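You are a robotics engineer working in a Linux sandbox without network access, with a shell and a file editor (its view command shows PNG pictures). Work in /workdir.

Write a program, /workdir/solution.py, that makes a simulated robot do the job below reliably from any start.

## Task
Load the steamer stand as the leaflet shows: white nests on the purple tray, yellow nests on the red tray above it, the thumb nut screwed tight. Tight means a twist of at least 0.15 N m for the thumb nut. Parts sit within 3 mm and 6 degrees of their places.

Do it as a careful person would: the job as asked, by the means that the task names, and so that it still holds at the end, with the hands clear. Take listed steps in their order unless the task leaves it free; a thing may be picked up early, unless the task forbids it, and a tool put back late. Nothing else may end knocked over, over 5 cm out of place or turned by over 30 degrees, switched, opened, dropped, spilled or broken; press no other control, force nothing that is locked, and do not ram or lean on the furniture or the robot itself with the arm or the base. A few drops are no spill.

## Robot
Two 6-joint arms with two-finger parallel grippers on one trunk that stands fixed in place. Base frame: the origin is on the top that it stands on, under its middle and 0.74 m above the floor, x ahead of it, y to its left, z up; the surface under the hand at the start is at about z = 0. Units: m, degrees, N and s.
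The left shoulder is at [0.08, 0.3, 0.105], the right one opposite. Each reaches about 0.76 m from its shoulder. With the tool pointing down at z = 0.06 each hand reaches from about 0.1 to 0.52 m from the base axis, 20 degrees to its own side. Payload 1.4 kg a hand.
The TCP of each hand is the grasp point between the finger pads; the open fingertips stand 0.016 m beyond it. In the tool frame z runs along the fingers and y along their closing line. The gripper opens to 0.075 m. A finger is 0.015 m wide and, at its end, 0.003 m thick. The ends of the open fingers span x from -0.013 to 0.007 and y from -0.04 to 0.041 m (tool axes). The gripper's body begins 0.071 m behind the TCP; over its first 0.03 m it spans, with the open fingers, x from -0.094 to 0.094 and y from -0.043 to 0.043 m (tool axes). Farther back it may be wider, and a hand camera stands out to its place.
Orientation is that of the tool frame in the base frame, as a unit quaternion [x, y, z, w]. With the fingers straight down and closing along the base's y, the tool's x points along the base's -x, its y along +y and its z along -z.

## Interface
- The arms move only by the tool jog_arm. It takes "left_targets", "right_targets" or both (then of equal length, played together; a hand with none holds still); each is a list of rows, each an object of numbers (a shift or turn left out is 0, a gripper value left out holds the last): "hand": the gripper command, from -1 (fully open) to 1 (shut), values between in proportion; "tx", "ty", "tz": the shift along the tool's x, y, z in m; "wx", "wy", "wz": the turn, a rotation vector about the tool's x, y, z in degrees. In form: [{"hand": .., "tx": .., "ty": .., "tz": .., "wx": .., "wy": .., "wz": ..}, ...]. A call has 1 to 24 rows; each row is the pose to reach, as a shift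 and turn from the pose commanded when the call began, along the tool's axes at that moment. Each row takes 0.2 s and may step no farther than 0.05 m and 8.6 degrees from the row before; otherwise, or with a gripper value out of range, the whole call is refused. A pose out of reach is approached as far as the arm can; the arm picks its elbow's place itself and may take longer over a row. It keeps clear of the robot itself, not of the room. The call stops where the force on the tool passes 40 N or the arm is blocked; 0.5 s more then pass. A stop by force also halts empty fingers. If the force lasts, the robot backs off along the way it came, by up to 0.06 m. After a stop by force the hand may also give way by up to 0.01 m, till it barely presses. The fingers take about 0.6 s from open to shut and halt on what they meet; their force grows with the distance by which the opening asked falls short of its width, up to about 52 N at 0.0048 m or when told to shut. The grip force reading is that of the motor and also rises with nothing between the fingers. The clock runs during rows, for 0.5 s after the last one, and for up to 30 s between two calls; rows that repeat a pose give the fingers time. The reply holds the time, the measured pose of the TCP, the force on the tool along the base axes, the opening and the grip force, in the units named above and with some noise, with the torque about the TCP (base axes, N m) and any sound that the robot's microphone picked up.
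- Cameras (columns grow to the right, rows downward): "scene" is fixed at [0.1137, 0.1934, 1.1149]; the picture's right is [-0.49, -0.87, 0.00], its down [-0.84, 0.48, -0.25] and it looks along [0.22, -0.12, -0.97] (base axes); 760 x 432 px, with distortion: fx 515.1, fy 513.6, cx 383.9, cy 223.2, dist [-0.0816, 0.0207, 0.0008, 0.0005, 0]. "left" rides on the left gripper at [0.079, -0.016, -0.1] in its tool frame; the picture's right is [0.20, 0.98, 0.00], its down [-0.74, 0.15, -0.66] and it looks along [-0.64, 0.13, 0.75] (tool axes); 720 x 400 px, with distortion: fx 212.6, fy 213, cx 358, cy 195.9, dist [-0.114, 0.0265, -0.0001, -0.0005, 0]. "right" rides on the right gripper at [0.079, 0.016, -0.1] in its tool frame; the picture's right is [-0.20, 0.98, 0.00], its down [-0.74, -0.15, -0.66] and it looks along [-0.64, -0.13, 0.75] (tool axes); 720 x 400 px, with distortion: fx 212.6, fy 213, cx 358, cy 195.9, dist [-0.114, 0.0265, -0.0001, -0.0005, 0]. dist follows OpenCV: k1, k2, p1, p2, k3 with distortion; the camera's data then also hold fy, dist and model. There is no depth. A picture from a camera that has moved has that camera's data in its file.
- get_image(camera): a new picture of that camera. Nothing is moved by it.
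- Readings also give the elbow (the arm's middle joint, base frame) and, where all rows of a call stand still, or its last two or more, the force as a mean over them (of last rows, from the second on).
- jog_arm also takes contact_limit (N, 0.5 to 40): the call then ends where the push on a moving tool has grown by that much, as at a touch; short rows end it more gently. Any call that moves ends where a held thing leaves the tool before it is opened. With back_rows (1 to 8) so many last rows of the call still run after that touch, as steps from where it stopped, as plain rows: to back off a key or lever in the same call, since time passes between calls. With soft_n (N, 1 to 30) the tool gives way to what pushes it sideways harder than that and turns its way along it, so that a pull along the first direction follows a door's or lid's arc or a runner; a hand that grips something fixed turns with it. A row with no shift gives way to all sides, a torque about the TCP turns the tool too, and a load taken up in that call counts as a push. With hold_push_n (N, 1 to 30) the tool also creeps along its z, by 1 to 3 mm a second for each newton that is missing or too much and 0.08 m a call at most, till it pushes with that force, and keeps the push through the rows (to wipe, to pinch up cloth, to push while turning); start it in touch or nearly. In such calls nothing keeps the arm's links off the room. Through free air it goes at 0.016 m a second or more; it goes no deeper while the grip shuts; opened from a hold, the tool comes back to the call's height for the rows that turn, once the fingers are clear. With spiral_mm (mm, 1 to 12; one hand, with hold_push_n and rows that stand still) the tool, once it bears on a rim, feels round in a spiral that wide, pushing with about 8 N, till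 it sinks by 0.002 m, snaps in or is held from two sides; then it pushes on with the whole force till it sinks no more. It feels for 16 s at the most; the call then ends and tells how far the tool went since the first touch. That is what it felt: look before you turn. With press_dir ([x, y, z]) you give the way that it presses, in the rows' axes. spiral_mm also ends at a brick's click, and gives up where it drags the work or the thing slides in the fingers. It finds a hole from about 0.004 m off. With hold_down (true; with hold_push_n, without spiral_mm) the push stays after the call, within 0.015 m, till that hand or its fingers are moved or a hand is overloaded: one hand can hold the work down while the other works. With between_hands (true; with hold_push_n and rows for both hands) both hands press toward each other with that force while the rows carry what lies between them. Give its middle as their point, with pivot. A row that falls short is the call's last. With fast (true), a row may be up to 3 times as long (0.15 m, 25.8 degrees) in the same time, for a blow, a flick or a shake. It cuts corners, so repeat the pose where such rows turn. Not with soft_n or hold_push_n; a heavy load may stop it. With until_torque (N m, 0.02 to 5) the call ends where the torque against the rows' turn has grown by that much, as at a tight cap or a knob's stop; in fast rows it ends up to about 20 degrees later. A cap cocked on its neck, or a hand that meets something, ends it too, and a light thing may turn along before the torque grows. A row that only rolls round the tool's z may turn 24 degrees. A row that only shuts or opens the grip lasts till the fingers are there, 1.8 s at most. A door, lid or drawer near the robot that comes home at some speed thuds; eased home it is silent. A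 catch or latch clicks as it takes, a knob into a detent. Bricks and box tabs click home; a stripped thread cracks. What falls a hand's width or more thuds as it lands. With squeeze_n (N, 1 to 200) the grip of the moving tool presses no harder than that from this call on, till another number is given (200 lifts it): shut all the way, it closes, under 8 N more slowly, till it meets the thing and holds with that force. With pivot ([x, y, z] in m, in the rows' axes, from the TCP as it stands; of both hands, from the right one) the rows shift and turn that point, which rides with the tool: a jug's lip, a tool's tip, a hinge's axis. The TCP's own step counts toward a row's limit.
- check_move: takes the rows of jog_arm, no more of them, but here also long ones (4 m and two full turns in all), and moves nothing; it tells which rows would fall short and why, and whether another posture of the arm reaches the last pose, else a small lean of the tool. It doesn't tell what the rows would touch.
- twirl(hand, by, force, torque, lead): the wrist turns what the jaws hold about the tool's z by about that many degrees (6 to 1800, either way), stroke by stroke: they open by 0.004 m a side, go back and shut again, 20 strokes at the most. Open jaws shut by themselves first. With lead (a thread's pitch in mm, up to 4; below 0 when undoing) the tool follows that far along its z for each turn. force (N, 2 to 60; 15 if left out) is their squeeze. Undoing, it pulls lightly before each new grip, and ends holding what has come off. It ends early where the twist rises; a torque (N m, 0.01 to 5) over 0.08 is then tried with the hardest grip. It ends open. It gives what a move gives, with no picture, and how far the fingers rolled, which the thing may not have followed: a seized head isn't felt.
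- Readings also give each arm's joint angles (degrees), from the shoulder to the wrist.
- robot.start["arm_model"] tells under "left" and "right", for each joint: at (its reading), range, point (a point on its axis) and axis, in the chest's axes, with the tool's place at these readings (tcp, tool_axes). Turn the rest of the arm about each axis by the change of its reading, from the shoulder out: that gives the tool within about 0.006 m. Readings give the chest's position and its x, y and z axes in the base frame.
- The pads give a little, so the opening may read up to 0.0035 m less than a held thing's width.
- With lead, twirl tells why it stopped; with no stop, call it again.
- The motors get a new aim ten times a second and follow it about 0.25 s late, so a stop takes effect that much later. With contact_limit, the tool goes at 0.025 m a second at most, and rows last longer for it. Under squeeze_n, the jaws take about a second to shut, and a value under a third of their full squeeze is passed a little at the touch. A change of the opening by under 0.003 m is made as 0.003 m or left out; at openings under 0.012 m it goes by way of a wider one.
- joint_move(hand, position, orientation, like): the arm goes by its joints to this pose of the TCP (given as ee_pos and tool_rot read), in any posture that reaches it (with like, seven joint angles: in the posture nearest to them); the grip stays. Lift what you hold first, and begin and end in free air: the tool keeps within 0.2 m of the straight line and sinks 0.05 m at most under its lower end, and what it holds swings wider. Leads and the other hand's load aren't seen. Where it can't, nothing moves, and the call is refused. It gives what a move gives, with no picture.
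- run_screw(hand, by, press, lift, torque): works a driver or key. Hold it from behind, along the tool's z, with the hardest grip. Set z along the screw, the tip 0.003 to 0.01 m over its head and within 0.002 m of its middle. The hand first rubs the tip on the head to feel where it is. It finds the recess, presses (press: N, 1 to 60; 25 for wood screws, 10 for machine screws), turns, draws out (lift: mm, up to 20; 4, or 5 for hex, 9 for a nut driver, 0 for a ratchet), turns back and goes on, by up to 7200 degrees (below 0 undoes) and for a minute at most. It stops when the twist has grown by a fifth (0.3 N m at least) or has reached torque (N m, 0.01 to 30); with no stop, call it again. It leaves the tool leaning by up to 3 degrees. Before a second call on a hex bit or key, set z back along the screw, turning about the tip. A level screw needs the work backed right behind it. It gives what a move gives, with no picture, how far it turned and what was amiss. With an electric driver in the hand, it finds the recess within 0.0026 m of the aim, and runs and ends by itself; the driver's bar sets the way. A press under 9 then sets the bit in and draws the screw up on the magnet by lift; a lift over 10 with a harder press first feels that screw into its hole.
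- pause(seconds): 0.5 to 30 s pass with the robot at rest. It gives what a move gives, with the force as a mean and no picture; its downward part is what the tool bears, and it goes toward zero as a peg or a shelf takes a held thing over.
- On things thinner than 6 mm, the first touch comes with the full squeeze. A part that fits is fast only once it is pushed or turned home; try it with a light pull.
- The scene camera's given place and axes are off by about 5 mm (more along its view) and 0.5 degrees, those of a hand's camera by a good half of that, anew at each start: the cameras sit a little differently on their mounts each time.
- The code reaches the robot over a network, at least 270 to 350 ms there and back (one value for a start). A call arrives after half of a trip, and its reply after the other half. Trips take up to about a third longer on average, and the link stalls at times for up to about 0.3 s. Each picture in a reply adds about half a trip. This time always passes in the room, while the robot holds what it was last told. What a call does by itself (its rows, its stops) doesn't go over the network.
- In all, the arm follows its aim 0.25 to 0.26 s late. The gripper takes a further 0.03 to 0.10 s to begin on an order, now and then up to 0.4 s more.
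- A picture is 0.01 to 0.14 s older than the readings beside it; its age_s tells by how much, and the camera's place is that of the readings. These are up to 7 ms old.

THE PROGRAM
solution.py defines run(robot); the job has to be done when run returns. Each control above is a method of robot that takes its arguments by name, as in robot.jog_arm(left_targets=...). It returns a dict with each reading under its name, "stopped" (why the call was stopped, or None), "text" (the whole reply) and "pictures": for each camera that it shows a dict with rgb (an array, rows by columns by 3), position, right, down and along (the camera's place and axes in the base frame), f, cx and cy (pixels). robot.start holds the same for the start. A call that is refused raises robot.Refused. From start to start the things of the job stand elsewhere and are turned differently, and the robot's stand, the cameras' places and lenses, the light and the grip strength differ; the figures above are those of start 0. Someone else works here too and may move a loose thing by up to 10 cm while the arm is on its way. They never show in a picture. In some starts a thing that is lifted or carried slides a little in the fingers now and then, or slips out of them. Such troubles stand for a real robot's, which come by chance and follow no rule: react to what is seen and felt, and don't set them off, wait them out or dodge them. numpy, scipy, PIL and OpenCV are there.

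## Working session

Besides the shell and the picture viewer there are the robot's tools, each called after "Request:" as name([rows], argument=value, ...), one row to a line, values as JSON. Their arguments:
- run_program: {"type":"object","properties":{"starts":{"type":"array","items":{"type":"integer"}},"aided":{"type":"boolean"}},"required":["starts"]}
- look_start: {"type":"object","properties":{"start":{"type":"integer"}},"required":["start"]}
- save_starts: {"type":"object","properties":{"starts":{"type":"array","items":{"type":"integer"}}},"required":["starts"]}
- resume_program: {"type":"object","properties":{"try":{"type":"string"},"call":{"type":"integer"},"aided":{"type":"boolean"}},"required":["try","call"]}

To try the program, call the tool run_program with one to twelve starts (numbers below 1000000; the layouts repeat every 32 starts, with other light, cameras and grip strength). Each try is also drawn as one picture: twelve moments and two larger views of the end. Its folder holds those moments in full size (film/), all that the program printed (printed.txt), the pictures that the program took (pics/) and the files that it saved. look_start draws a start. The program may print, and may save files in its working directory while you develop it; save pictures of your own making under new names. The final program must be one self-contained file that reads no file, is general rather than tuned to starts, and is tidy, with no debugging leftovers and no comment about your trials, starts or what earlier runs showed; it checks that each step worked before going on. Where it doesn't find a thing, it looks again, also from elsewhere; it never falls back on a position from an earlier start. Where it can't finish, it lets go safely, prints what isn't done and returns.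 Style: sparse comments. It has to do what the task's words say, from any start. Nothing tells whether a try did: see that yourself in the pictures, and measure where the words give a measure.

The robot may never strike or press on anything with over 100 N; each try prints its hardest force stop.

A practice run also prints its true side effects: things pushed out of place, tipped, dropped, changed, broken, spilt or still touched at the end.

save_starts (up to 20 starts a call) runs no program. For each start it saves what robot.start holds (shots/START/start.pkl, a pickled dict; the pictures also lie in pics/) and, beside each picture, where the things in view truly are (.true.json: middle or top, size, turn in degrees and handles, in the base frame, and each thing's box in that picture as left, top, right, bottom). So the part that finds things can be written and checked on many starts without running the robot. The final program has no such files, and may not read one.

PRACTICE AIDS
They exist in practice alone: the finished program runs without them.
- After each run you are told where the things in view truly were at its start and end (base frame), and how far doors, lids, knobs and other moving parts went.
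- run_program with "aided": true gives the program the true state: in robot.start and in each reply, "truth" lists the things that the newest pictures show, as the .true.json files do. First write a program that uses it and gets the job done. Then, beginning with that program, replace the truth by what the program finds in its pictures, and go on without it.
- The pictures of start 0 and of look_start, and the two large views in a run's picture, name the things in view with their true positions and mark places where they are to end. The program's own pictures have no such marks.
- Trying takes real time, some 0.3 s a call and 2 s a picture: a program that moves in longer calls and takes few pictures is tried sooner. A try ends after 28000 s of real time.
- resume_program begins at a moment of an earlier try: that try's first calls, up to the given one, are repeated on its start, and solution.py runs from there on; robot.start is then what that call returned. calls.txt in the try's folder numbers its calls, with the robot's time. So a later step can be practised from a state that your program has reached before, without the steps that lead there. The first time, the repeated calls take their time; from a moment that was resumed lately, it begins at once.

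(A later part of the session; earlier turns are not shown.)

```bash
cd /workdir && cat src/e_room.py src/f_eyes.py
```

```text
# ---------------------------------------------------------------- clearance and routes

RADII = {'purple': TRAY_R, 'red': TRAY_R, 'stand': DISC_R, 'white': NEST_R, 'yellow': NEST_R, 'nut': NUT_R}
SHAPES = {'stand': [(DISC_R, DISC_Z), (.0085, .128), (STUD_R, STUD_Z)], 'nut': [(NUT_R, NUT_H)],
          **dict.fromkeys(('purple', 'red'), [(TRAY_R, RIM_Z), (HUB_R, TRAY_H)]),
          **dict.fromkeys(('white', 'yellow'), [(NEST_R, NEST_H)])}
LEAFLET_HALF, LEAFLET_DEPTH = .21, .2
MAP_X, MAP_Y, MAP_STEP = np.arange(-.2, .95, .005), np.arange(-1, 1, .005), .005


class Part:
    def __init__(self, kind, pose):
        self.kind, self.pose, self.home, self.mark = kind, pose, pose[:3, 3], None
        self.radius, self.is_tray = RADII[kind], kind in ('purple', 'red')
        self.seat, self.held, self.stray, self.square, self.last_seen = None, None, False, 0., -np.inf

    @property
    def place(self):
        return self.pose[:3, 3]

    def cylinders(self):
        x, y, z = self.place
        return [(x, y, radius, z, z + height) for radius, height in SHAPES[self.kind]]

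    def spheres(self, held):
        """Spheres round the part when it has the pose `held` in the tool frame."""
        r = .007 if self.is_tray else .009
        count = int(self.radius * 500) + 4
        centres = (self.radius - r) * polar(np.arange(count) * 2 * np.pi / count) + r * UP
        if self.is_tray:
            centres = np.vstack([centres, centres[::3] * [.55, .55, 1]])
        return np.c_[apply(held, centres), np.full(len(centres), r)]


def signed_distance(mask):
    inside, outside = (cv2.distanceTransform(m.astype(np.uint8), cv2.DIST_L2, 3).clip(0, 200) for m in (mask, ~mask))
    return (outside - inside) * MAP_STEP


def looked_up(field, points):
    rows = np.clip((points[..., 0] - MAP_X[0]) / MAP_STEP + .5, 0, len(MAP_X) - 1).astype(int)
    columns = np.clip((points[..., 1] - MAP_Y[0]) / MAP_STEP + .5, 0, len(MAP_Y) - 1).astype(int)
    return field[rows, columns]


def leaflet_feet(paper):
    """Poses of the middles of the long, straight edges at which table gives way to paper."""
    depths, sides = np.arange(.3, .75, MAP_STEP), np.arange(-1, 1, MAP_STEP)

    def steps(yaw):
        turned = looked_up(paper, apply(upright(np.zeros(3), yaw), vec(depths[:, None], sides, 0)))
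        strips = cv2.blur(turned, (int(2 * LEAFLET_HALF / MAP_STEP), 3), borderType=cv2.BORDER_CONSTANT)
        return strips[4:] - strips[:-4]

    yaw = max(np.arange(-60, 60) * DEG, key=lambda yaw: steps(yaw).max())
    score, feet = steps(yaw), []
    while score.max() > .35:
        i, j = np.unravel_index(score.argmax(), score.shape)
        feet.append(upright(np.zeros(3), yaw) @ motion([depths[i + 2], sides[j], 0]))
        score[:, np.abs(sides - sides[j]) < 1.6 * LEAFLET_HALF] = 0
    return feet


class Room:
    """What the arms must keep clear of."""

    def __init__(self, arms):
        self.arms, self.parts = arms, []
        self.clutter, self.leaflets = np.ones((len(MAP_X), len(MAP_Y)), np.float32), []

    def chart(self, views):
        """Note what is neither table nor part: standing leaflets, and clutter of unknown height."""
        def measure(rgb):
            red, green, blue = np.moveaxis(blur(rgb, .7) + 2, -1, 0)
            odd = np.hypot((green / red - .85) / .15, (blue / red - .63) / .18) + (red < 45)
            return odd.clip(0, 1), ((blue / red - .7) / .12).clip(0, 1) * ((blue - 70) / 50).clip(0, 1)

        covers = [(x, y, r + .02, 0, top) for part in self.parts for x, y, r, _, top in part.cylinders()]
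        odd, paper, valid = fused(views, vec(MAP_X[:, None], MAP_Y, 0), measure, covers)
        odd = cv2.morphologyEx((valid & (odd > .55)).astype(np.uint8), cv2.MORPH_OPEN, np.ones((3, 3)))
        self.clutter = signed_distance(cv2.morphologyEx(odd, cv2.MORPH_CLOSE, np.ones((11, 11))) > 0)
        self.leaflets = leaflet_feet(paper * valid)

    def obstacles(self, arm, without=(), alone=False):
        """Cylinders round everything, less the flat bodies of `without`, and the other arm if `alone`."""
        other = self.arms['left' if arm.name == 'right' else 'right']
        found = [c for part in self.parts if part is not arm.load for c in part.cylinders()[part in without:]]
        found += [(0, 0, .05, 0, 2), (*other.base[:2], .06, 0, .16)]
        if alone:
            return found
        centres, radii = other.spheres(other.q)
        big = radii > .02
        found += [(x, y, r + .015, z - r - .015, z + r + .015) for (x, y, z), r in zip(centres[big], radii[big])]
        x, y, z = other.tool()[:3, 3]
        return found + [(x, y, .07, z - .04, z + .08)]

    def leaflet_gap(self, points):
        """The gap to the leaflets, which lean back, and to the wall at their backs."""
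        gap = np.ones(points.shape[:-1])
        for pose in self.leaflets:
            depth, along, height = np.moveaxis(apply(inverse(pose), points), -1, 0)
            outside = vec(.33 * height - .94 * depth, np.abs(along) - LEAFLET_HALF - .005, height - .27)
            gap = np.minimum(gap, norm(outside.clip(0)) + outside.max(-1).clip(None, 0))
            gap = np.minimum(gap, LEAFLET_DEPTH - depth + .1 * (np.abs(along) - .4).clip(0))
        return gap

    def clearance(self, arm, q, width=None, load=None, without=(), table=0., alone=False):
        """Least gap (m) at each posture; the gap to the table counts as wider by `table`."""
        centres, radii = arm.spheres(q, width, load)
        height = centres[..., 2]
        gap = (height - radii + table).min(-1)
        low, high = centres.min(-2) - .1, centres.max(-2) + .1
        for cylinder in self.obstacles(arm, without, alone):
            x, y, radius, bottom, top = cylinder
            near = (low < [x + radius, y + radius, top]).all(-1) & (high > [x - radius, y - radius, bottom]).all(-1)
            if near.any():
                gap[near] = np.minimum(gap[near], gap_to(centres[near], radii, cylinder).min(-1))
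        gap = np.minimum(gap, (self.leaflet_gap(centres) - radii).min(-1))
        clutter = np.maximum(looked_up(self.clutter, centres), height - .11) - radii
        gap = np.minimum(gap, clutter[..., :-7].min(-1).clip(.009))
        # The arm refuses to come near itself going by its readings, and must not truly touch itself either.
        near = norm(centres[..., :-15, :2] - arm.base[:2]).min(-1) < .2
        if near.any():
            read = arm.own_gap(q[near], arm.hand(width)) - .005
            true = arm.own_gap(q[near], arm.hand(width, load), arm.errors) + .005
            gap[near] = np.minimum(gap[near], np.minimum(read, true))
        return gap

    def route(self, arm, goal, width):
        """Closely spaced joint values from the arm's posture to `goal`, and the clearance along them."""
        part = arm.load
        load = None if part is None else part.spheres(part.held)
        ends = np.array([arm.q, goal])
        nodes = np.vstack([ends, self.waypoints(arm, ends)])

        def judge(Q):
            gap = self.clearance(arm, Q, width, load, table=-.02 if part is None else 0)
            T = arm.tool(Q)
            strain = 1 + ((.035 - gap).clip(0) / .009) ** 2
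            if part is not None:
                strain += (lean_of(T @ part.held) / (8 * DEG)) ** 2 + 8 * T[:, 2, 3]
            return gap, strain

        gaps, strains = judge(nodes)
        least = min(.006, gaps[:2].min() - .002)
        keep = (gaps > max(least, .008)) | (np.arange(len(nodes)) < 2)
        nodes, strains = nodes[keep], strains[keep]
        span = (np.abs(nodes[:, None] - nodes) * [.4, .4, .3, .25, .2, .1]).max(-1)
        costs = span * np.minimum(strains[:, None], strains) + .03
        legs = {}
        for _ in range(250):
            stops = cheapest(costs)
            fresh = [leg for leg in zip(stops, stops[1:]) if leg not in legs]
            if not fresh:
                break
            for a, b in fresh:
                Q = np.linspace(nodes[a], nodes[b], 3 + int(span[a, b] / .006))
                gap, strain = judge(Q)
                legs[a, b], legs[b, a] = (Q, gap), (Q[::-1], gap[::-1])
                costs[a, b] = costs[b, a] = span[a, b] * strain.mean() + .03 if gap.min() > least else np.inf
        else:
            stops = cheapest(np.where([[(a, b) in legs for b in range(len(nodes))] for a in range(len(nodes))], costs, np.inf))
        if not stops:
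            raise Trouble(f'no clear way for the {arm.name} arm')
        path, gap = (np.concatenate([legs[leg][i][:-1] for leg in zip(stops, stops[1:])]) for i in (0, 1))
        gap[np.cumsum([0] + [len(legs[leg][1]) - 1 for leg in zip(stops, stops[1:-1])])] *= .4
        return np.vstack([path, goal]), np.r_[gap, 0]

    def waypoints(self, arm, ends):
        """Postures above, behind and between the two ends of a route."""
        T = arm.tool(ends)
        headings = heading_of(T)
        tilts = np.arctan2((T[:, :3, 2] * polar(headings)).sum(1), -T[:, 2, 2])
        out = T[:, :3, 3] * [1, 1, 0] - arm.base
        bearings = bearing_of(out)
        rolls = wrap(headings - bearings)
        end, lift, back, more = grid([0, 1], [.03, .07, .13], [0, .07], [0, 15 * DEG])
        above = tool_pose(T[end, :3, 3] + lift[:, None] * UP - back[:, None] * unit(out[end]), headings[end], tilts[end] + more)
        share, reach, height, aside = np.random.default_rng(0).uniform([-.2, .16, .07, -.25], [1.2, .5, .27, .25], (150, 4)).T
        bearing, part = np.interp(share, [0, 1], bearings) + aside, share.clip(0, 1)
        tilt = np.interp(part, [0, 1], tilts)
        tilt = np.maximum(tilt, (height - .15) * 3 + (reach - .3).clip(0) * 1.8) if arm.load is None or not arm.load.is_tray else tilt
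        between = tool_pose(arm.base + reach[:, None] * polar(bearing) + height[:, None] * UP,
                            bearing + np.interp(part, [0, 1], rolls) * (np.arange(150) % 3 > 0), tilt)
        q, reached = arm.solve(np.vstack([above, between]))
        return q[reached][:90]


def cheapest(costs):
    """The cheapest chain of nodes from the first to the second, or an empty list."""
    total, before = costs[0].copy(), np.zeros(len(costs), int)
    total[0] = 0
    for _ in range(5):
        through = total[:, None] + costs
        better = through.min(0) < total
        before, total = np.where(better, through.argmin(0), before), np.minimum(through.min(0), total)
    stops = [1] if np.isfinite(total[1]) else []
    while stops and stops[0] != 0:
        stops.insert(0, int(before[stops[0]]))
    return stops


# ---------------------------------------------------------------- finding things

WANTED = {'stand': 1, 'purple': 1, 'red': 1, 'white': 4, 'yellow': 4, 'nut': 1}
TABLE_MIDDLE = np.array([.3, 0, 0])
LARGE = ('stand', 'purple', 'red')
LEAST_SCORES = {'stand': .45, 'purple': .25, 'red': .25}
# Bearings and rolls of the raised hand at which its camera sees all of its side of the table.
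LOOKOUTS = np.array([(75, 100), (30, 100), (-25, 100), (-55, -80), (-10, -80), (35, -80)]) * DEG


class Cell:
    """The robot with what it knows of the table: looking, measuring and getting about."""

    def __init__(self, robot):
        self.robot = robot
        self.arms = {name: Arm(robot, name) for name in ('left', 'right')}
        self.survey = Survey(self.arms.values())
        self.room = Room(self.arms)
        self.parts, self.stack, self.span = self.room.parts, [], [-.3, .3]
        self.false_alarms, self.mishaps, self.fallen = [], [], set()
        self.dice, self.looks = np.random.default_rng(0), 0

    def all_of(self, kind):
        return [part for part in self.parts if part.kind == kind]

    def loose(self, kind):
        return [part for part in self.all_of(kind) if part.seat is None]

    def top(self):
        """The uppermost tray on the stand, or the bare stand."""
        return (self.all_of('stand') + [part for part in self.stack if part.is_tray])[-1]

    def update(self):
        """Let all parts follow the survey, the stack that they lie on, or the hand that holds them."""
        for part in self.parts:
            if part.mark is not None:
                part.pose = part.mark.pose
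        for tray in reversed([part for part in self.stack if part.is_tray]):
            tray.seat.base.pose = tray.pose @ inverse(tray.seat.offset)
        for part in self.stack:
            part.pose = part.seat.pose
        for arm in self.arms.values():
            if arm.load is not None:
                arm.load.held = arm.lens() @ arm.hold
                arm.load.pose = arm.tool() @ arm.load.held

    def other(self, arm):
        return self.arms['left' if arm.name == 'right' else 'right']

    def look(self, arm):
        picture = self.robot.get_image(camera=arm.name)['pictures'][arm.name]
        arm.q = arm.solve(camera_pose(picture) @ inverse(arm.mount), arm.q, False, -DEG)[0]
        view = View(arm, picture)
        self.looks += 1
        self.update()
        for each in self.arms.values():
            centres, radii = each.spheres(each.q)
            view.cover(centres, radii + (.001 if each is arm else .012))
            view.cover(each.base + vec(0, np.linspace(-.08, .08, 5), 0), [.05] * 5)
        view.cover(vec(0, 0, np.linspace(0, .3, 9)), [.05] * 9)
        return view

    def look_from(self, arm, q):
        self.travel(arm, q, WIDE_OPEN)
        arm.rest()
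        return self.look(arm)

    def look_round(self):
        """Pictures of the whole table, from high up."""
        views = []
        for arm in self.arms.values():
            self.park(self.other(arm))
            postures = [self.raised_posture(arm, *lookout) for lookout in arm.side * LOOKOUTS]
            gaps = self.room.clearance(arm, np.array(postures), WIDE_OPEN)
            mine = [self.look_from(arm, q) for q, gap in zip(postures, gaps) if gap > min(.02, .9 * gaps.max())]
            change = wood_gains(mine)
            arm.gains *= change
            for view in mine:
                view.rgb *= change
            views += mine
        return views

    def covers(self, part):
        """Cylinders that may hide the edges of this part."""
        found = [(x, y, radius + .002, bottom, top + .001) for other in self.parts if other is not part
                 for x, y, radius, bottom, top in other.cylinders() if top > part.place[2] + FLOOR_Z + .003]
        if part.is_tray or part.kind == 'stand':
            x, y, radius, bottom, top = part.cylinders()[1]
            found.append((x, y, radius + .002, bottom, top))
        return found

    def match(self, view, part, guess, spans):
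        """A good fit of the part's outline, starting from `guess`, or None."""
        doubt = self.survey.doubt(view, guess) + part.stray * np.array([0, 0, .003, .07, .07, 0])
        spread = np.r_[.015, .015, 2 * doubt[2] + .001, 2 * doubt[3:5] + .5 * DEG, .1 if part.is_tray else .001]
        before, part.pose = part.pose, guess
        fit = view.fit(part.kind, guess, spread, spans, self.covers(part))
        if part.is_tray and part.seat and fit.sought < 50:
            fit = view.fit('laden', guess, spread, spans, self.covers(part))
        part.pose = before
        miss = twist(inverse(guess) @ view.pose @ fit.pose)
        sound = fit.good(.62 if part.kind == 'nut' else .55, 35 if part.is_tray else 27)
        note('match', view.arm.name, part.kind, fit.found, fit.sought, miss[:3] * 1000, miss[3:] / DEG, sound)  #D
        return fit if sound and (np.abs(miss) < 3 * spread).all() else None

    def guesses(self, view, part, reach, level):
        """Rough poses for a part that may have been moved, the nearest first."""
        rivals = [other.place for other in self.all_of(part.kind) if other is not part and other.held is None]
        poses = [pose for score, pose in spot([view], part.kind, part.place, reach, level) if score > .3]
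        poses = sorted(poses, key=lambda pose: norm(pose[:3, 3] - part.place))[:4]
        for pose in poses + [part.pose] * (part.kind == 'nut'):
            turn = wrap(yaw_of(pose) - yaw_of(part.pose), np.pi / 2) if part.is_tray else 0
            guess = upright(pose[:3, 3], yaw_of(part.pose) + turn)
            if part.radius <= NEST_R:
                guess = view.snap(part.kind, guess)
            if all(norm((guess[:3, 3] - rival)[:2]) > part.radius for rival in rivals):
                yield guess

    def measure(self, view, part, reach=.14):
        """Find the part in the view, near where it was. Gives how far off it was, or None."""
        level = part.seat.height if part.seat else part.place[2] * part.stray
        fit = self.match(view, part, part.pose, (4, 3, 2, 2)) if part.seat or part.mark or part.stray else None
        for guess in [] if fit else self.guesses(view, part, reach, level):
            fit = self.match(view, part, guess, (6, 4, 3, 2, 2))
            if fit:
                break
        if fit is None:
            return None
        seen, part.last_seen = view.pose @ fit.pose, self.looks
        off = norm((seen - part.pose)[:2, 3])
        if part.stray:
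            part.pose, part.stray = seen, seen[2, 3] > .003 or lean_of(seen) > (3 if part.is_tray else 8) * DEG
            level = 0.
        if not part.stray:
            slack = part.mark and .003 + 3 * norm(self.survey.doubt(view, seen, part.mark)[:2])
            if part.mark is None or norm((seen - part.mark.pose)[:2, 3]) > slack * max(1, norm(fit.pose[:3, 3]) / .25):
                part.mark = Mark(seen, level)
            self.survey.add(view, part.mark, fit)
        self.update()
        note('measured', view.arm.name, part.kind, 'off %.1f' % (off * 1000), 'from %.2f' % norm(fit.pose[:3, 3]), 'mark', part.mark and self.survey.marks.index(part.mark), against_truth(self, part))  #D
        return off

    def missing(self, kinds=WANTED):
        return [kind for kind in kinds if len(self.all_of(kind)) < WANTED[kind]]

    def is_free(self, part):
        """Whether a part can lie there: within reach, and clear of the others unless one has fallen."""
        others = [other for other in self.parts if other.kind == part.kind or not part.place[2]
                  and (other.seat or not {part.kind, other.kind} & self.fallen)]
        apart = all(norm((part.place - other.place)[:2]) > other.radius + part.radius - .012 for other in others)
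        reach = min(norm(part.place - arm.base) for arm in self.arms.values())
        return apart and .06 < reach < .7 and part.place[0] > .03 and self.room.leaflet_gap(part.place) > 0

    def worth(self, kind, score, place):
        """A find counts for less where a closer look has failed, and far from the stand, where other work lies."""
        failed = sum(kind == k and norm(place - p) < .03 for k, p in self.false_alarms)
        far = max([norm(place - stand.place) - (.3 if kind == 'nut' else .45) for stand in self.all_of('stand')] + [0])
        return score - .2 * failed - min(.4, 1.5 * far)

    def scan(self, views, kinds=WANTED, former=()):
        """Add the likeliest finds in these views for the missing parts, which may still be at their former places."""
        for kind in self.missing(kinds):
            covers = [cylinder for part in self.parts for cylinder in part.cylinders()]
            spots = spot(views, kind, TABLE_MIDDLE, .8, 0., covers)
            if self.stack and kind in self.fallen & {'white', 'yellow'}:
                spots += spot(views, kind, self.top().place, TRAY_R, self.top().place[2] + .007)
            finds = [(self.worth(kind, score, pose[:3, 3]), Part(kind, pose)) for score, pose in spots]
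            finds += [(LEAST_SCORES.get(kind, .5) + .01, part) for part in former if part.kind == kind]
            for score, part in sorted(finds, key=lambda find: -find[0]):
                score > .33 and note('find', kind, '%.2f' % score, self.is_free(part), against_truth(self, part))  #D
                if score > LEAST_SCORES.get(kind, .35) and self.missing([kind]) and self.is_free(part):
                    part.stray = kind in self.fallen
                    self.parts.append(part)

    def measure_large(self, views):
        """Measure the stand and the trays in all views, the nearest first. Gives those that none showed."""
        large = [part for part in self.parts if part.kind in LARGE and not part.stray
                 and not any(tray.is_tray and tray.seat.base is part for tray in self.stack)]
        sights = sorted(itertools.product(views, large), key=lambda sight: (
            not sight[1].is_tray, norm(sight[1].place - sight[0].pose[:3, 3])))
        seen = []
        for view, part in sights:
            if self.in_sight(view, part, .55) and self.measure(view, part) is not None:
                seen.append(part)
                for each in views:
                    each.pose = each.arm.eye(each.q)
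        return [part for part in large if part not in seen]

    def take_stock(self):
        """Find everything anew that is not on the stand."""
        views = self.look_round()
        former = [part for part in self.parts if not (part.seat or part.stray or part.kind in LARGE)]
        self.parts[:] = [part for part in self.parts if part not in former]
        self.scan(views, LARGE)
        gone = [part for part in self.measure_large(views) if not part.seat]
        if gone:
            self.parts[:] = [part for part in self.parts if part not in gone]
            self.scan(views, LARGE, gone)
        self.room.chart(views)
        self.scan(views, WANTED, former)
        self.room.chart(views)
        sides = [part.place[1] + way * part.radius for part in self.parts for way in (-1, 1)] + self.span
        self.span = [min(sides), max(sides)]

    def search(self, kinds):
        """Look for what is missing of these kinds, from high up and then from closer by."""
        if self.missing(kinds):
            self.take_stock()
        for arm in self.arms.values():
            for bearing, reach in itertools.product((-45, 0, 45, -85), (.42, .2)):
                if not self.missing(kinds):
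                    return
                self.park(self.other(arm))
                q = self.viewpoints(arm, arm.base + reach * polar(arm.side * bearing * DEG), .25, .35)
                if len(q):
                    self.scan([self.look_from(arm, q[np.abs(q - arm.q).max(1).argmin()])], kinds)
        if self.missing(kinds):
            self.false_alarms.clear()
            raise Trouble(f'the {NAMES[self.missing(kinds)[0]]} is not to be found')

    def travel(self, arm, goal, width=None, short=0.):
        """Go to a posture by a clear way, or stop `short` of it."""
        if arm.adrift:
            arm.find_aim()
        if norm(goal - arm.q) > .5 * DEG:
            self.update()
            path, gap = self.room.route(arm, goal, arm.width if width is None else max(width, arm.width))
            note('travel', arm.name, len(path), 'gap %.1f' % (gap[1:-1].min() * 1000))  #D
            places = arm.read_pose(path)[:, :3, 3]
            count = np.flatnonzero(np.r_[True, norm(places - places[-1]) >= short])[-1]
            if count > 2:
                arm.follow(path[:count], np.clip(.02 + 5 * gap[:count], .04, .19), width)

    def raised_posture(self, arm, bearing, roll=0.):
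        pose = tool_pose(arm.base + .26 * polar(bearing) + .27 * UP, bearing, 30 * DEG)
        return arm.solve(pose @ upright(np.zeros(3), roll))[0]

    def park(self, arm):
        q = self.raised_posture(arm, arm.side * 95 * DEG)
        if np.abs(q - arm.q).max() > 4 * DEG:
            self.travel(arm, q, WIDE_OPEN)

    def rise(self):
        """Take both hands straight up from where they start."""
        for arm in self.arms.values():
            arm.find_aim()
            place = arm.tool()[:3, 3]
            out = unit(place * [1, 1, 0] - arm.base)
            arm.glide(tool_pose(place * [1, 1, 0] + .02 * out + .25 * UP, bearing_of(out), 28 * DEG), .12, WIDE_OPEN)
            arm.follow(np.linspace(arm.q, self.raised_posture(arm, arm.side * 95 * DEG), 60), .22)

    def viewpoints(self, arm, target, near=.17, far=.27, count=400):
        """Clear postures from which the hand camera has the target in free sight."""
        bearing = bearing_of(target - arm.base)
        turn, tilt, roll, down, aside, distance = self.dice.uniform(
            [-1, -.1, -.6, .15, -.3, near], [1, .8, .6, .5, .3, far], (count, 6)).T
        T = tool_pose(np.zeros(3), bearing + turn, tilt) @ upright(np.zeros(3), roll)
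        sight = apply(arm.mount, unit(vec(aside, -down - .15, 1)) * distance[:, None])
        T[:, :3, 3] = target - (T[:, :3, :3] @ sight[..., None])[..., 0]
        q, reached = arm.solve(T, margin=6 * DEG)
        q = q[reached & (T[:, 2, 3] > .09)]
        if not len(q):
            return q
        gap = self.room.clearance(arm, q, WIDE_OPEN)
        q = q[gap > np.clip(.7 * gap.max(), .015, .03)]
        blockers = [c for c in self.room.obstacles(arm) if norm(target[:2] - c[:2]) > .01 or c[3] > STUD_Z]
        return q[[not hidden(target[None] + .01 * UP, eye, blockers)[0] for eye in arm.eye(q)[:, :3, 3]]] if len(q) else q

    def calibrate(self, arm):
        """Look at the trays from the postures about which least is known."""
        trays, done = self.all_of('purple') + self.all_of('red'), 0
        self.park(self.other(arm))
        for _ in range(12):
            best = None
            for tray in trays:
                q = self.viewpoints(arm, tray.place)
                if len(q):
                    doubt = self.survey.novelty(arm, q, tray.pose) / (1 + .4 * np.abs(q - arm.q).max(1))
                    if best is None or doubt.max() > best[0]:
                        best = doubt.max(), q[doubt.argmax()]
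            if best is None:
                break
            view = self.look_from(arm, best[1])
            seen = [self.measure(view, tray) for tray in trays if self.in_sight(view, tray, .36)]
            done += any(off is not None for off in seen)
            if done == 6:
                return
        raise Trouble(f'the {arm.name} camera did not see the trays')

    def in_sight(self, view, part, within):
        return norm(part.place - view.pose[:3, 3]) < within and view.shows(view.pixels(part.place), 40)
```

```bash
cd /workdir && cat src/g_plan.py src/h_hands.py
```

```text
# ---------------------------------------------------------------- choosing grips

PAD = np.array([0, 0, .008])
TILTS, TURNS = np.arange(-30, 51, 5) * DEG, np.arange(36) * 10 * DEG
HOVER = .04
# Height of the pads on each kind of part, its width there, the squeeze (N) and the opening to take it.
GRIPS = {**dict.fromkeys(('purple', 'red'), (.042, 2 * HUB_R, 30, WIDE_OPEN)),
         **dict.fromkeys(('white', 'yellow'), (.0152, 2 * NEST_R, 5, WIDE_OPEN)),
         'nut': (.016, 2 * NUT_R, 10, .054)}


def grip_pose(kind, turn, tilt):
    """The tool's pose in the frame of the part that it holds.

    Fingers that point back toward the arm's foot stay short of the part's middle and use their corners.
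    """
    short = np.interp(tilt, [-30 * DEG, -15 * DEG], [.009, 0])[..., None] * polar(turn)
    return tool_pose(GRIPS[kind][0] * UP + short, turn, tilt) @ motion(-PAD)


class Seat:
    """A place for a part: on another part (`base`), or on the table. It is neared from `lift` above."""

    def __init__(self, base, offset, lift=HOVER):
        self.base, self.offset, self.lift = base, offset, lift
        self.height = offset[2, 3] + (base.seat.height if base and base.seat else 0)

    @property
    def pose(self):
        return self.offset if self.base is None else self.base.pose @ self.offset


class Planner(Cell):
    """Which arm takes which part, how, and to where."""

    def rate(self, arm, T, lift, width, without):
        """Cost of each tool pose and of the way down to it from `lift` above."""
        cost = np.full(T.shape[:-2], np.inf)
        out = T[..., :3, 3] - arm.base
        roll = wrap(heading_of(T) - bearing_of(out))
        use = (np.abs(roll) < 125 * DEG) & (norm(out) < .7)
        if not use.any():
            return cost
        low, reached = arm.solve(T[use])
        high, also = arm.solve(raised(T[use], lift), low)
        use[use] = reached = reached & also
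        if not use.any():
            return cost
        Q = np.linspace(low[reached], high[reached], 3)
        gap = self.room.clearance(arm, Q, width, without=without, table=.015, alone=True).min(0)
        tight = np.where(gap > .002, ((.02 - gap).clip(0) / .008) ** 2, np.inf)
        cramped = (1 - np.minimum(Q - arm.low, arm.high - Q).min((0, 2)) / (12 * DEG)).clip(0) ** 2
        stretched = ((50 * DEG - Q[..., 2].min(0)).clip(0) / (12 * DEG)) ** 2
        fingers = T[use][:, :3, 2]
        slanted = 5 * (1 + fingers[:, 2]) + 6 * (-.18 - (fingers * polar(heading_of(T[use]))).sum(1)).clip(0)
        blind = 3 * self.blind(arm, T[use], without)
        tried = sum(1.5 * np.exp(-(norm(Q[0] - q) / (20 * DEG)) ** 2) for who, q in self.mishaps if who is arm)
        cost[use] = tight + 2 * cramped + stretched + slanted + blind + tried + (roll[use] / (110 * DEG)) ** 2
        return cost

    def blind(self, arm, T, without):
        """At which tool poses something stands between the camera and the fingers."""
        eyes, pads = (T @ arm.lens())[:, :3, 3], (T @ motion(PAD))[:, :3, 3]
        cylinders = np.array(self.room.obstacles(arm, without, alone=True)) + [0, 0, .008, 0, .003]
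        return hidden(pads + .033 * unit(eyes - pads), eyes, cylinders)

    def pick_costs(self, arm, part, pose):
        T = pose @ grip_pose(part.kind, TURNS, TILTS[:, None])
        edge_on = (TILTS[:, None] / (5 * DEG) - 6).clip(0) * (part.kind == 'nut')
        return self.rate(arm, T, HOVER, GRIPS[part.kind][3], [part] + self.under(pose)) + edge_on

    def under(self, pose):
        return [self.top(), self.all_of('stand')[0]] if pose[2, 3] > DISC_Z - .005 else []

    def place_costs(self, arm, kind, seat, grips):
        return self.rate(arm, seat.pose @ grips, seat.lift, GRIPS[kind][1] + .008, self.under(seat.pose))

    def seat_costs(self, arm, kind, seat):
        """For each grip (tilt, turn), the cost of the best way to bring the part to its seat."""
        costs = self.place_costs(arm, kind, seat, grip_pose(kind, TURNS, TILTS[:, None]))
        ways = 4 if kind in ('purple', 'red') and seat.base else len(TURNS)
        return np.tile(costs.reshape(len(TILTS), ways, -1).min(1), ways)

    def table_seats(self, part, between):
        """Free places on the table for this part, those nearest to the point `between` first."""
        x, y = grid(np.arange(.16, .5, .02), np.arange(self.span[0] + part.radius, self.span[1] - part.radius, .02))
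        spots = vec(x, y, 0)
        gap = np.minimum(looked_up(self.room.clutter, spots), self.room.leaflet_gap(spots) - .05)
        for other in self.parts:
            if other is not part:
                gap = np.minimum(gap, norm((spots - other.place)[:, :2]) - other.radius - .015 * (other.kind == 'stand'))
        for arm in self.arms.values():
            gap = np.minimum(gap, norm(spots - arm.base) - .08)
        gap -= part.radius
        cost = np.where(gap > .008, norm(spots - between) + 5 * (.04 - gap).clip(0), np.inf)
        seats = []
        while len(seats) < 12 and np.isfinite(cost.min()):
            seats.append(Seat(None, upright(spots[cost.argmin()])))
            cost[norm(spots - spots[cost.argmin()]) < .05] = np.inf
        return seats

    def stopover(self, part, picks, near, onward, enough):
        """The best place on the table for a part to wait: its whole cost, the seat, and the cost of each grip."""
        best = np.inf, None, None
        for seat in self.table_seats(part, near):
            there = picks + [self.seat_costs(arm, part.kind, seat) for arm in self.arms.values()]
            cost = there.min() + onward(seat.pose)
            if cost < best[0]:
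                best = cost, seat, there
            if best[0] < enough:
                break
        return best

    def move(self, part, seat, costs):
        if not np.isfinite(costs.min()):
            raise Trouble(f'no way to bring the {NAMES[part.kind]} to its place')
        k, tilt, turn = np.unravel_index(costs.argmin(), costs.shape)
        note('chosen', part.kind, list(self.arms)[k], 'tilt %.0f' % (TILTS[tilt] / DEG), 'cost %.1f' % costs.min(), part.place, '->', seat.pose[:3, 3])  #D
        return list(self.arms.values())[k], part, grip_pose(part.kind, TURNS[turn], TILTS[tilt]), seat

    def all_pick_costs(self, part, pose):
        return np.array([self.pick_costs(arm, part, pose) for arm in self.arms.values()])

    def front_of(self, costs):
        """The spot before the arm that has the lowest of these costs."""
        return list(self.arms.values())[costs.min((1, 2)).argmin()].base + [.26, 0, 0]

    def plan(self, kind):
        """The next move as (arm, part, grip, seat). Its seat is on the table if the part must change hands or grip."""
        parts, seats = self.loose(kind), self.seats_for(kind)
        picks = np.array([self.all_pick_costs(part, part.pose) for part in parts])
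        places = np.array([[self.seat_costs(arm, kind, seat) for arm in self.arms.values()] for seat in seats])
        direct = picks[:, None] + places
        relayed = picks.min((1, 2, 3))[:, None] + places.min((1, 2, 3)) + 6
        costs = np.minimum(direct.min((2, 3, 4)), relayed)
        pairs = zip(*linear_sum_assignment(np.minimum(costs, 1e3)))
        i, j = min(pairs, key=lambda pair: costs[pair] - .9 * min(50, places[pair[1]].min()))
        note('plan', kind, np.round(direct.min((2, 3, 4)), 1).tolist(), np.round(relayed, 1).tolist(), i, j)  #D
        if direct[i, j].min() > relayed[i, j]:
            cost, seat, there = self.stopover(
                parts[i], picks[i], (self.front_of(picks[i]) + self.front_of(places[j])) / 2,
                lambda pose: (self.all_pick_costs(parts[i], pose) + places[j]).min(), relayed[i, j])
            if cost + 2 < direct[i, j].min():
                return self.move(parts[i], seat, there)
        return self.move(parts[i], seats[j], direct[i, j])

    def make_room(self):
        """A move for a part that would be hard to get at once the trays are on the stand, or None."""
        stud = Seat(self.all_of('stand')[0], upright((DISC_Z + 2 * TRAY_H) * UP))
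        onto_stud = np.array([self.seat_costs(arm, 'nut', stud) for arm in self.arms.values()])

        def later(part, pose):
            heights = [DISC_Z + .005, DISC_Z + TRAY_H + .005][:1 if part.kind == 'white' else 2]
            self.parts += [Part('red', upright(self.top().place * [1, 1, 0] + height * UP)) for height in heights]
            costs = self.all_pick_costs(part, pose)
            del self.parts[-len(heights):]
            return (costs + onto_stud).min() - onto_stud.min() if part.kind == 'nut' else costs.min()

        for part in self.loose('white') + self.loose('yellow') + self.loose('nut'):
            if norm((part.place - self.top().place)[:2]) < .28 and (stay := later(part, part.pose)) > 3:
                picks = self.all_pick_costs(part, part.pose)
                note('hemmed in', part.kind, part.place, 'now %.1f later %.1f' % (picks.min(), stay))  #D
                if picks.min() + 2 < stay:
                    cost, seat, there = self.stopover(part, picks, self.front_of(picks), lambda pose: later(part, pose), picks.min() + 1)
                    if cost + 1 < stay:
                        return self.move(part, seat, there)

    def seats_for(self, kind):
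        """The seats of this kind that are still empty."""
        top = self.top()
        if kind in ('white', 'yellow'):
            taken = [part.seat.offset[:3, 3] for part in self.stack if part.kind == kind]
            return [Seat(top, upright(pocket + (FLOOR_Z + .0007) * UP), .035) for pocket in pockets(np.eye(4))
                    if all(norm((pocket - place)[:2]) > .01 for place in taken)]
        seat = Seat(top, upright((TRAY_H if top.is_tray else DISC_Z) * UP, top.square))
        seat.lift = STUD_Z + .012 - seat.height
        return [seat]


# ---------------------------------------------------------------- picking and placing

SEARCH = .0013 * np.sqrt(np.arange(8))[:, None] * polar(2.4 * np.arange(8))


class Moved(Trouble):
    """A part is not where it was."""


class Unseen(Trouble):
    """A part does not show where it should."""


class Handler(Planner):
    """Picking up, carrying and setting down."""

    def lose(self, part):
        """Forget where a part is: it may have fallen anywhere."""
        self.parts.remove(part)
        self.stack[:] = [other for other in self.stack if other is not part]
        self.fallen.add(part.kind)

    def confirm(self, arm, part, within):
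        """Measure the part with the hand's camera; it must be within so much of where it was.

        It may be hidden from this view if one of the last few showed it.
        """
        view = self.look(arm)
        off = self.measure(view, part)
        if off is None and self.looks > part.last_seen + 3:
            raise Unseen(f'the {NAMES[part.kind]} is not to be seen')
        if off is not None and off > within:
            raise Moved(f'the {NAMES[part.kind]} has moved')
        return view

    def posture(self, arm, goal):
        q, reached = arm.solve(goal, margin=DEG)
        if not reached:
            raise OutOfReach(f'the {arm.name} arm cannot reach there')
        return q

    def approach(self, arm, part, offset, width=None):
        """Bring the tool to `offset` from the part, with a look at it before the last stretch."""
        self.park(self.other(arm))
        self.travel(arm, self.posture(arm, part.pose @ offset), width, short=.07)
        view = self.look(arm)
        if self.in_sight(view, part, .35) and (self.measure(view, part) or 0) > .02:
            raise Moved(f'the {NAMES[part.kind]} has moved')
        self.travel(arm, self.posture(arm, part.pose @ offset), width)
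        return self.confirm(arm, part, .02)

    def refit_hold(self, arm, view, spread, swivels=(0,), slides=(0, .004, .008), share=.5):
        """Fit the held part from guesses that have swivelled (degrees) and slid down. Gives whether it fits."""
        part, tool = arm.load, view.pose @ inverse(arm.lens())
        guesses = [raised(tool @ motion(PAD, [0, swivel * DEG, 0]) @ motion(-PAD) @ part.held, -slide)
                   for swivel in swivels for slide in slides]
        fits = [view.fit(part.kind, guess, np.array(spread), (5, 3, 2, 2), self.covers(part)) for guess in guesses]
        fit = max(fits, key=lambda fit: fit.found - 3 * min(fits.index(fit), 2))
        change = twist(inverse(arm.hold) @ fit.pose)  #D
        note('hold', part.kind, [f.found for f in fits], fit.sought, change[:3] * 1000, change[3:] / DEG)  #D
        if fit.good(share + .07 * (part.kind == 'nut'), 20):
            arm.hold = fit.pose
            self.update()
            note('   held', against_truth(self, part), 'lean %.1f' % (lean_of(part.pose) / DEG), 'pad', apply(inverse(part.held), PAD) * 1000)  #D
        return arm.hold is fit.pose or fits[0].sought < 30

    def find_hold(self, arm, view):
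        """Measure how the part lies in the hand: it may slide down or swivel between the fingers."""
        part = arm.load
        if not part.is_tray and self.refit_hold(arm, view, [.0001, .003, .002, .2 * DEG, .2 * DEG, .001]):
            return True
        if part.kind == 'nut':
            self.refit_hold(arm, view, [.0001, .003, .002, .2 * DEG, .3 * DEG, .001], range(-24, 25, 4), (0, .005), .65)
            return abs(arm.width - 2 * NUT_R) < .003
        loose = [.003, .003, .003, 4 * DEG, 4 * DEG, .1 if part.is_tray else .001]
        return (self.refit_hold(arm, view, loose)
                or self.refit_hold(arm, view, loose, (0, 8, -8, 16, -16, 24, -24), (0, .006, .012), .62))

    def check_hold(self, arm, view):
        if not self.find_hold(arm, view):
            raise Trouble(f'the {NAMES[arm.load.kind]} is not seen in the hand')

    def pick(self, arm, part, grip):
        _, width, squeeze, opening = GRIPS[part.kind]
        try:
            self.approach(arm, part, raised(grip, HOVER), opening)
        except Unseen:
            self.parts.remove(part)
            self.false_alarms.append((part.kind, part.place))
            raise
        arm.glide(raised(part.pose @ grip, .018))
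        self.confirm(arm, part, .006)
        arm.glide(part.pose @ grip)
        self.confirm(arm, part, .004)
        arm.settle(part.pose @ grip, PAD, (.0015, .0012, 2 * DEG), tries=4)
        for _ in range(3):
            arm.grip(0, squeeze)
            if arm.width < width + .002:
                break
        note('gripped', part.kind, 'width %.1f' % (arm.width * 1000), arm.reply[arm.name + '_grip_force'])  #D
        if abs(arm.width - width) > .005:
            raise Trouble(f'the fingers missed the {NAMES[part.kind]}')
        if not part.is_tray:
            part.pose = part.pose @ upright(np.zeros(3), heading_of(arm.tool()) - yaw_of(part.pose))
        held = inverse(arm.tool()) @ part.pose
        held[1, 3] -= apply(held, GRIPS[part.kind][0] * UP)[1]
        arm.load, arm.hold, part.mark, part.stray, part.last_seen = part, inverse(arm.lens()) @ held, None, False, -np.inf
        if not part.is_tray:
            # The fingers have shifted the part a little, and only now is its height known.
            self.refit_hold(arm, self.look(arm), [.0004, .003, .00005, .1 * DEG, .1 * DEG, .001], slides=[0])
        arm.glide(raised(arm.tool(), HOVER - .005))
        self.check_hold(arm, self.look(arm))

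    def best_turn(self, arm, seat):
        """The turn on its seat at which the held part is best set down."""
        part = arm.load
        turns = upright(np.zeros(3), TURNS[::9] if part.is_tray and seat.base else np.arange(0, 360, 5) * DEG)
        costs = self.place_costs(arm, part.kind, seat, turns @ inverse(part.held))
        if not np.isfinite(costs.min()):
            raise Trouble(f'the {NAMES[part.kind]} cannot be set down from this grip')
        return turns[costs.argmin()]

    def let_go(self, arm, rise):
        part = arm.load
        self.update()
        arm.grip(GRIPS[part.kind][1] + .009)
        arm.load, part.held = None, None
        arm.glide(raised(arm.tool(), rise))

    def lower(self, arm, seat):
        """Lower the held part with the shoulder alone, until it rests. Gives how far over its seat that is."""
        part = arm.load
        for _ in range(3):
            arm.glide_shoulder(arm.lowered(arm.q, part.held[:3, 3], seat.height - .0015)[1])
            self.update()
            if part.place[2] < seat.height + .0012:
                break
        note('lowered', (part.place - seat.pose[:3, 3]) * 1000, arm.reply[arm.name + '_ft_force'])  #D
        return part.place[2] - seat.height

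    def start_on_stud(self, arm, goal):
        """Line the held part up with the stud and lower it. Gives whether it went over the tip."""
        part = arm.load
        arm.settle(goal, part.held[:3, 3], (.0005, .001, 2 * DEG), hovering=True)
        arm.glide_shoulder(arm.lowered(arm.q, part.held[:3, 3], STUD_Z - .009)[1])
        self.check_hold(arm, self.look(arm))
        note('on stud', (part.place - (goal @ part.held)[:3, 3]) * 1000, arm.reply[arm.name + '_ft_force'])  #D
        return part.place[2] < STUD_Z - .0035

    def set_down(self, arm, seat):
        """Put the held part on the table."""
        part = arm.load
        spot_pose = seat.pose @ self.best_turn(arm, seat)
        self.park(self.other(arm))
        self.travel(arm, self.posture(arm, raised(spot_pose @ inverse(part.held), HOVER)))
        self.find_hold(arm, self.look(arm))
        arm.glide(raised(spot_pose @ inverse(part.held), .008))
        rests_high = self.lower(arm, seat) > .004
        self.let_go(arm, HOVER)
        part.pose, part.stray = upright(part.place * [1, 1, rests_high], yaw_of(part.pose)), rests_high
        self.confirm(arm, part, .02)

    def seat_nest(self, arm, seat):
        nest, tray = arm.load, seat.base
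        turn = self.best_turn(arm, seat)
        tray.mark = None
        view = self.approach(arm, tray, raised(seat.offset @ turn @ inverse(nest.held), seat.lift - .005))
        self.check_hold(arm, view)
        for _ in range(3):
            arm.hover(seat.pose @ turn @ inverse(nest.held), .011)
            self.check_hold(arm, self.confirm(arm, tray, .006))
            arm.settle(seat.pose @ turn @ inverse(nest.held), nest.held[:3, 3], (.0005, .001, 2 * DEG), hovering=True)
            if self.lower(arm, seat) < .002 and norm((nest.place - seat.pose[:3, 3])[:2]) < .0018:
                break
        self.let_go(arm, .035)
        nest.seat = seat
        self.stack.append(nest)
        self.audit(self.confirm(arm, tray, .01), [nest])

    def audit(self, view, nests):
        """Nests that the view shows to be out of their rings count as loose again."""
        for nest in nests:
            fit = view.fit(nest.kind, nest.pose, np.array([.004, .004, .0003, .5 * DEG, .5 * DEG, .001]), (6, 4, 2, 2), self.covers(nest))
            seen = view.pose @ fit.pose
            note('NEST', fit.found, fit.sought, (seen - nest.pose)[:3, 3] * 1000, 'lean %.1f' % (lean_of(seen) / DEG), against_truth(self, nest), against_truth(self, self.top()))  #D
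            if fit.good(.7, 55) and norm((seen - nest.pose)[:2, 3]) > .003:
                self.stack.remove(nest)
                nest.pose, nest.seat, nest.stray = seen, None, True

    def study_stand(self, arm):
        """Measure the stand from several sides, and the turn of its square post."""
        stand, votes = self.top(), []
        self.park(self.other(arm))
        stand.mark, bearings = None, []
        for _ in range(6):
            q = self.viewpoints(arm, stand.place + .05 * UP, .15, .24)
            if not len(q):
                continue
            sides = bearing_of(arm.eye(q)[:, :3, 3] - stand.place)
            new = np.abs(wrap(sides[:, None] - np.array(bearings), np.pi / 2)).min(1, initial=25 * DEG)
            steep = unit(arm.eye(q)[:, :3, 3] - stand.place)[:, 2]
            best = (new / (25 * DEG) - .3 * np.abs(q - arm.q).max(1) + (8 if stand.is_tray else -1) * steep).argmax()
            view = self.look_from(arm, q[best])
            off = self.measure(view, stand)
            if off is None:
                continue
            if off > .008:
                votes, bearings = [], []
            bearings.append(sides[best])
            if stand.is_tray:
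                self.audit(view, [part for part in self.stack if part.seat.base is stand])
            else:
                votes.append(post_votes(view, stand.place))
                note('votes', votes[-1].argmax(), '%.1f' % np.ptp(votes[-1]))  #D
            if len(bearings) == (2 if stand.is_tray else 3):
                if votes:
                    stand.square = POST_YAWS[sum(votes).argmax()] - yaw_of(stand.pose)
                    note('stand', against_truth(self, stand), 'square %.0f' % (stand.square / DEG))  #D
                return
        raise Trouble('the stand is not to be seen')

    def watch(self, arm, part):
        """Have this hand look whether a part is still in its place, where the other hand cannot see it."""
        for _ in range(4):
            q = self.viewpoints(arm, part.place + .02 * UP, .26, .42)
            if not len(q):
                continue
            self.travel(arm, q[(np.abs(q - arm.q).max(1) + 6 * arm.eye(q)[:, 2, 3]).argmin()], WIDE_OPEN)
            arm.rest()
            try:
                return self.confirm(arm, part, .007)
            except Unseen:
                pass
        raise Unseen(f'the {NAMES[part.kind]} is not to be seen')

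    def seat_tray(self, arm, seat):
        tray = arm.load
        turn = self.best_turn(arm, seat)

        def goal(height, yaw=0., aside=np.zeros(3)):
            return motion(aside) @ raised(seat.pose @ turn @ upright(np.zeros(3), yaw) @ inverse(tray.held), height - seat.height)

        def sinks_to(height, yaw=0.):
            arm.glide(goal(height, yaw), .03, free=False)
            self.check_hold(arm, self.look(arm))
            note('down', '%.3f' % height, '%.0f' % (yaw / DEG), twist(inverse(goal(height) @ tray.held) @ tray.pose) * np.repeat([1000, 1 / DEG], 3), arm.reply[arm.name + '_ft_force'], against_truth(self, seat.base))  #D
            return tray.place[2] < height + .004

        def turned():
            return wrap(yaw_of(tray.pose) - yaw_of(seat.pose @ turn))

        self.travel(arm, self.posture(arm, goal(STUD_Z + .012)))
        self.watch(self.other(arm), seat.base)
        for aside in 1.5 * SEARCH[:5]:
            self.check_hold(arm, self.look(arm))
            arm.hover(goal(STUD_Z - .001, 0, aside), .009)
            if self.start_on_stud(arm, goal(STUD_Z - .001, 0, aside)):
                break
        else:
            raise Trouble(f'the {NAMES[tray.kind]} does not go over the stud')
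        if not any(sinks_to(POST_Z - .012, yaw * DEG) or tray.place[2] < POST_Z - .004
                   for yaw in (0, 4, -4, 9, -9, 15, -15, 22, -22)):
            raise Trouble(f'the {NAMES[tray.kind]} does not go onto the post')
        entry, stops = turned(), []
        for way in (7 * DEG, -7 * DEG):
            sinks_to(POST_Z - .018, entry + way)
            stops.append(turned())
        yaw = np.mean(stops)
        for height in np.linspace(POST_Z - .018, seat.height, 3)[1:]:
            if not any(sinks_to(height - .001, yaw + wiggle * DEG) for wiggle in (0, 3, -3, 0)):
                raise Trouble(f'the {NAMES[tray.kind]} sticks on the post')
        self.let_go(arm, STUD_Z - seat.height - .02)
        seat.offset, tray.seat, seat.base.mark = seat.offset @ turn @ upright(np.zeros(3), yaw), seat, None
        self.stack.append(tray)
        tray.pose = seat.pose
        self.confirm(arm, tray, .02)
```

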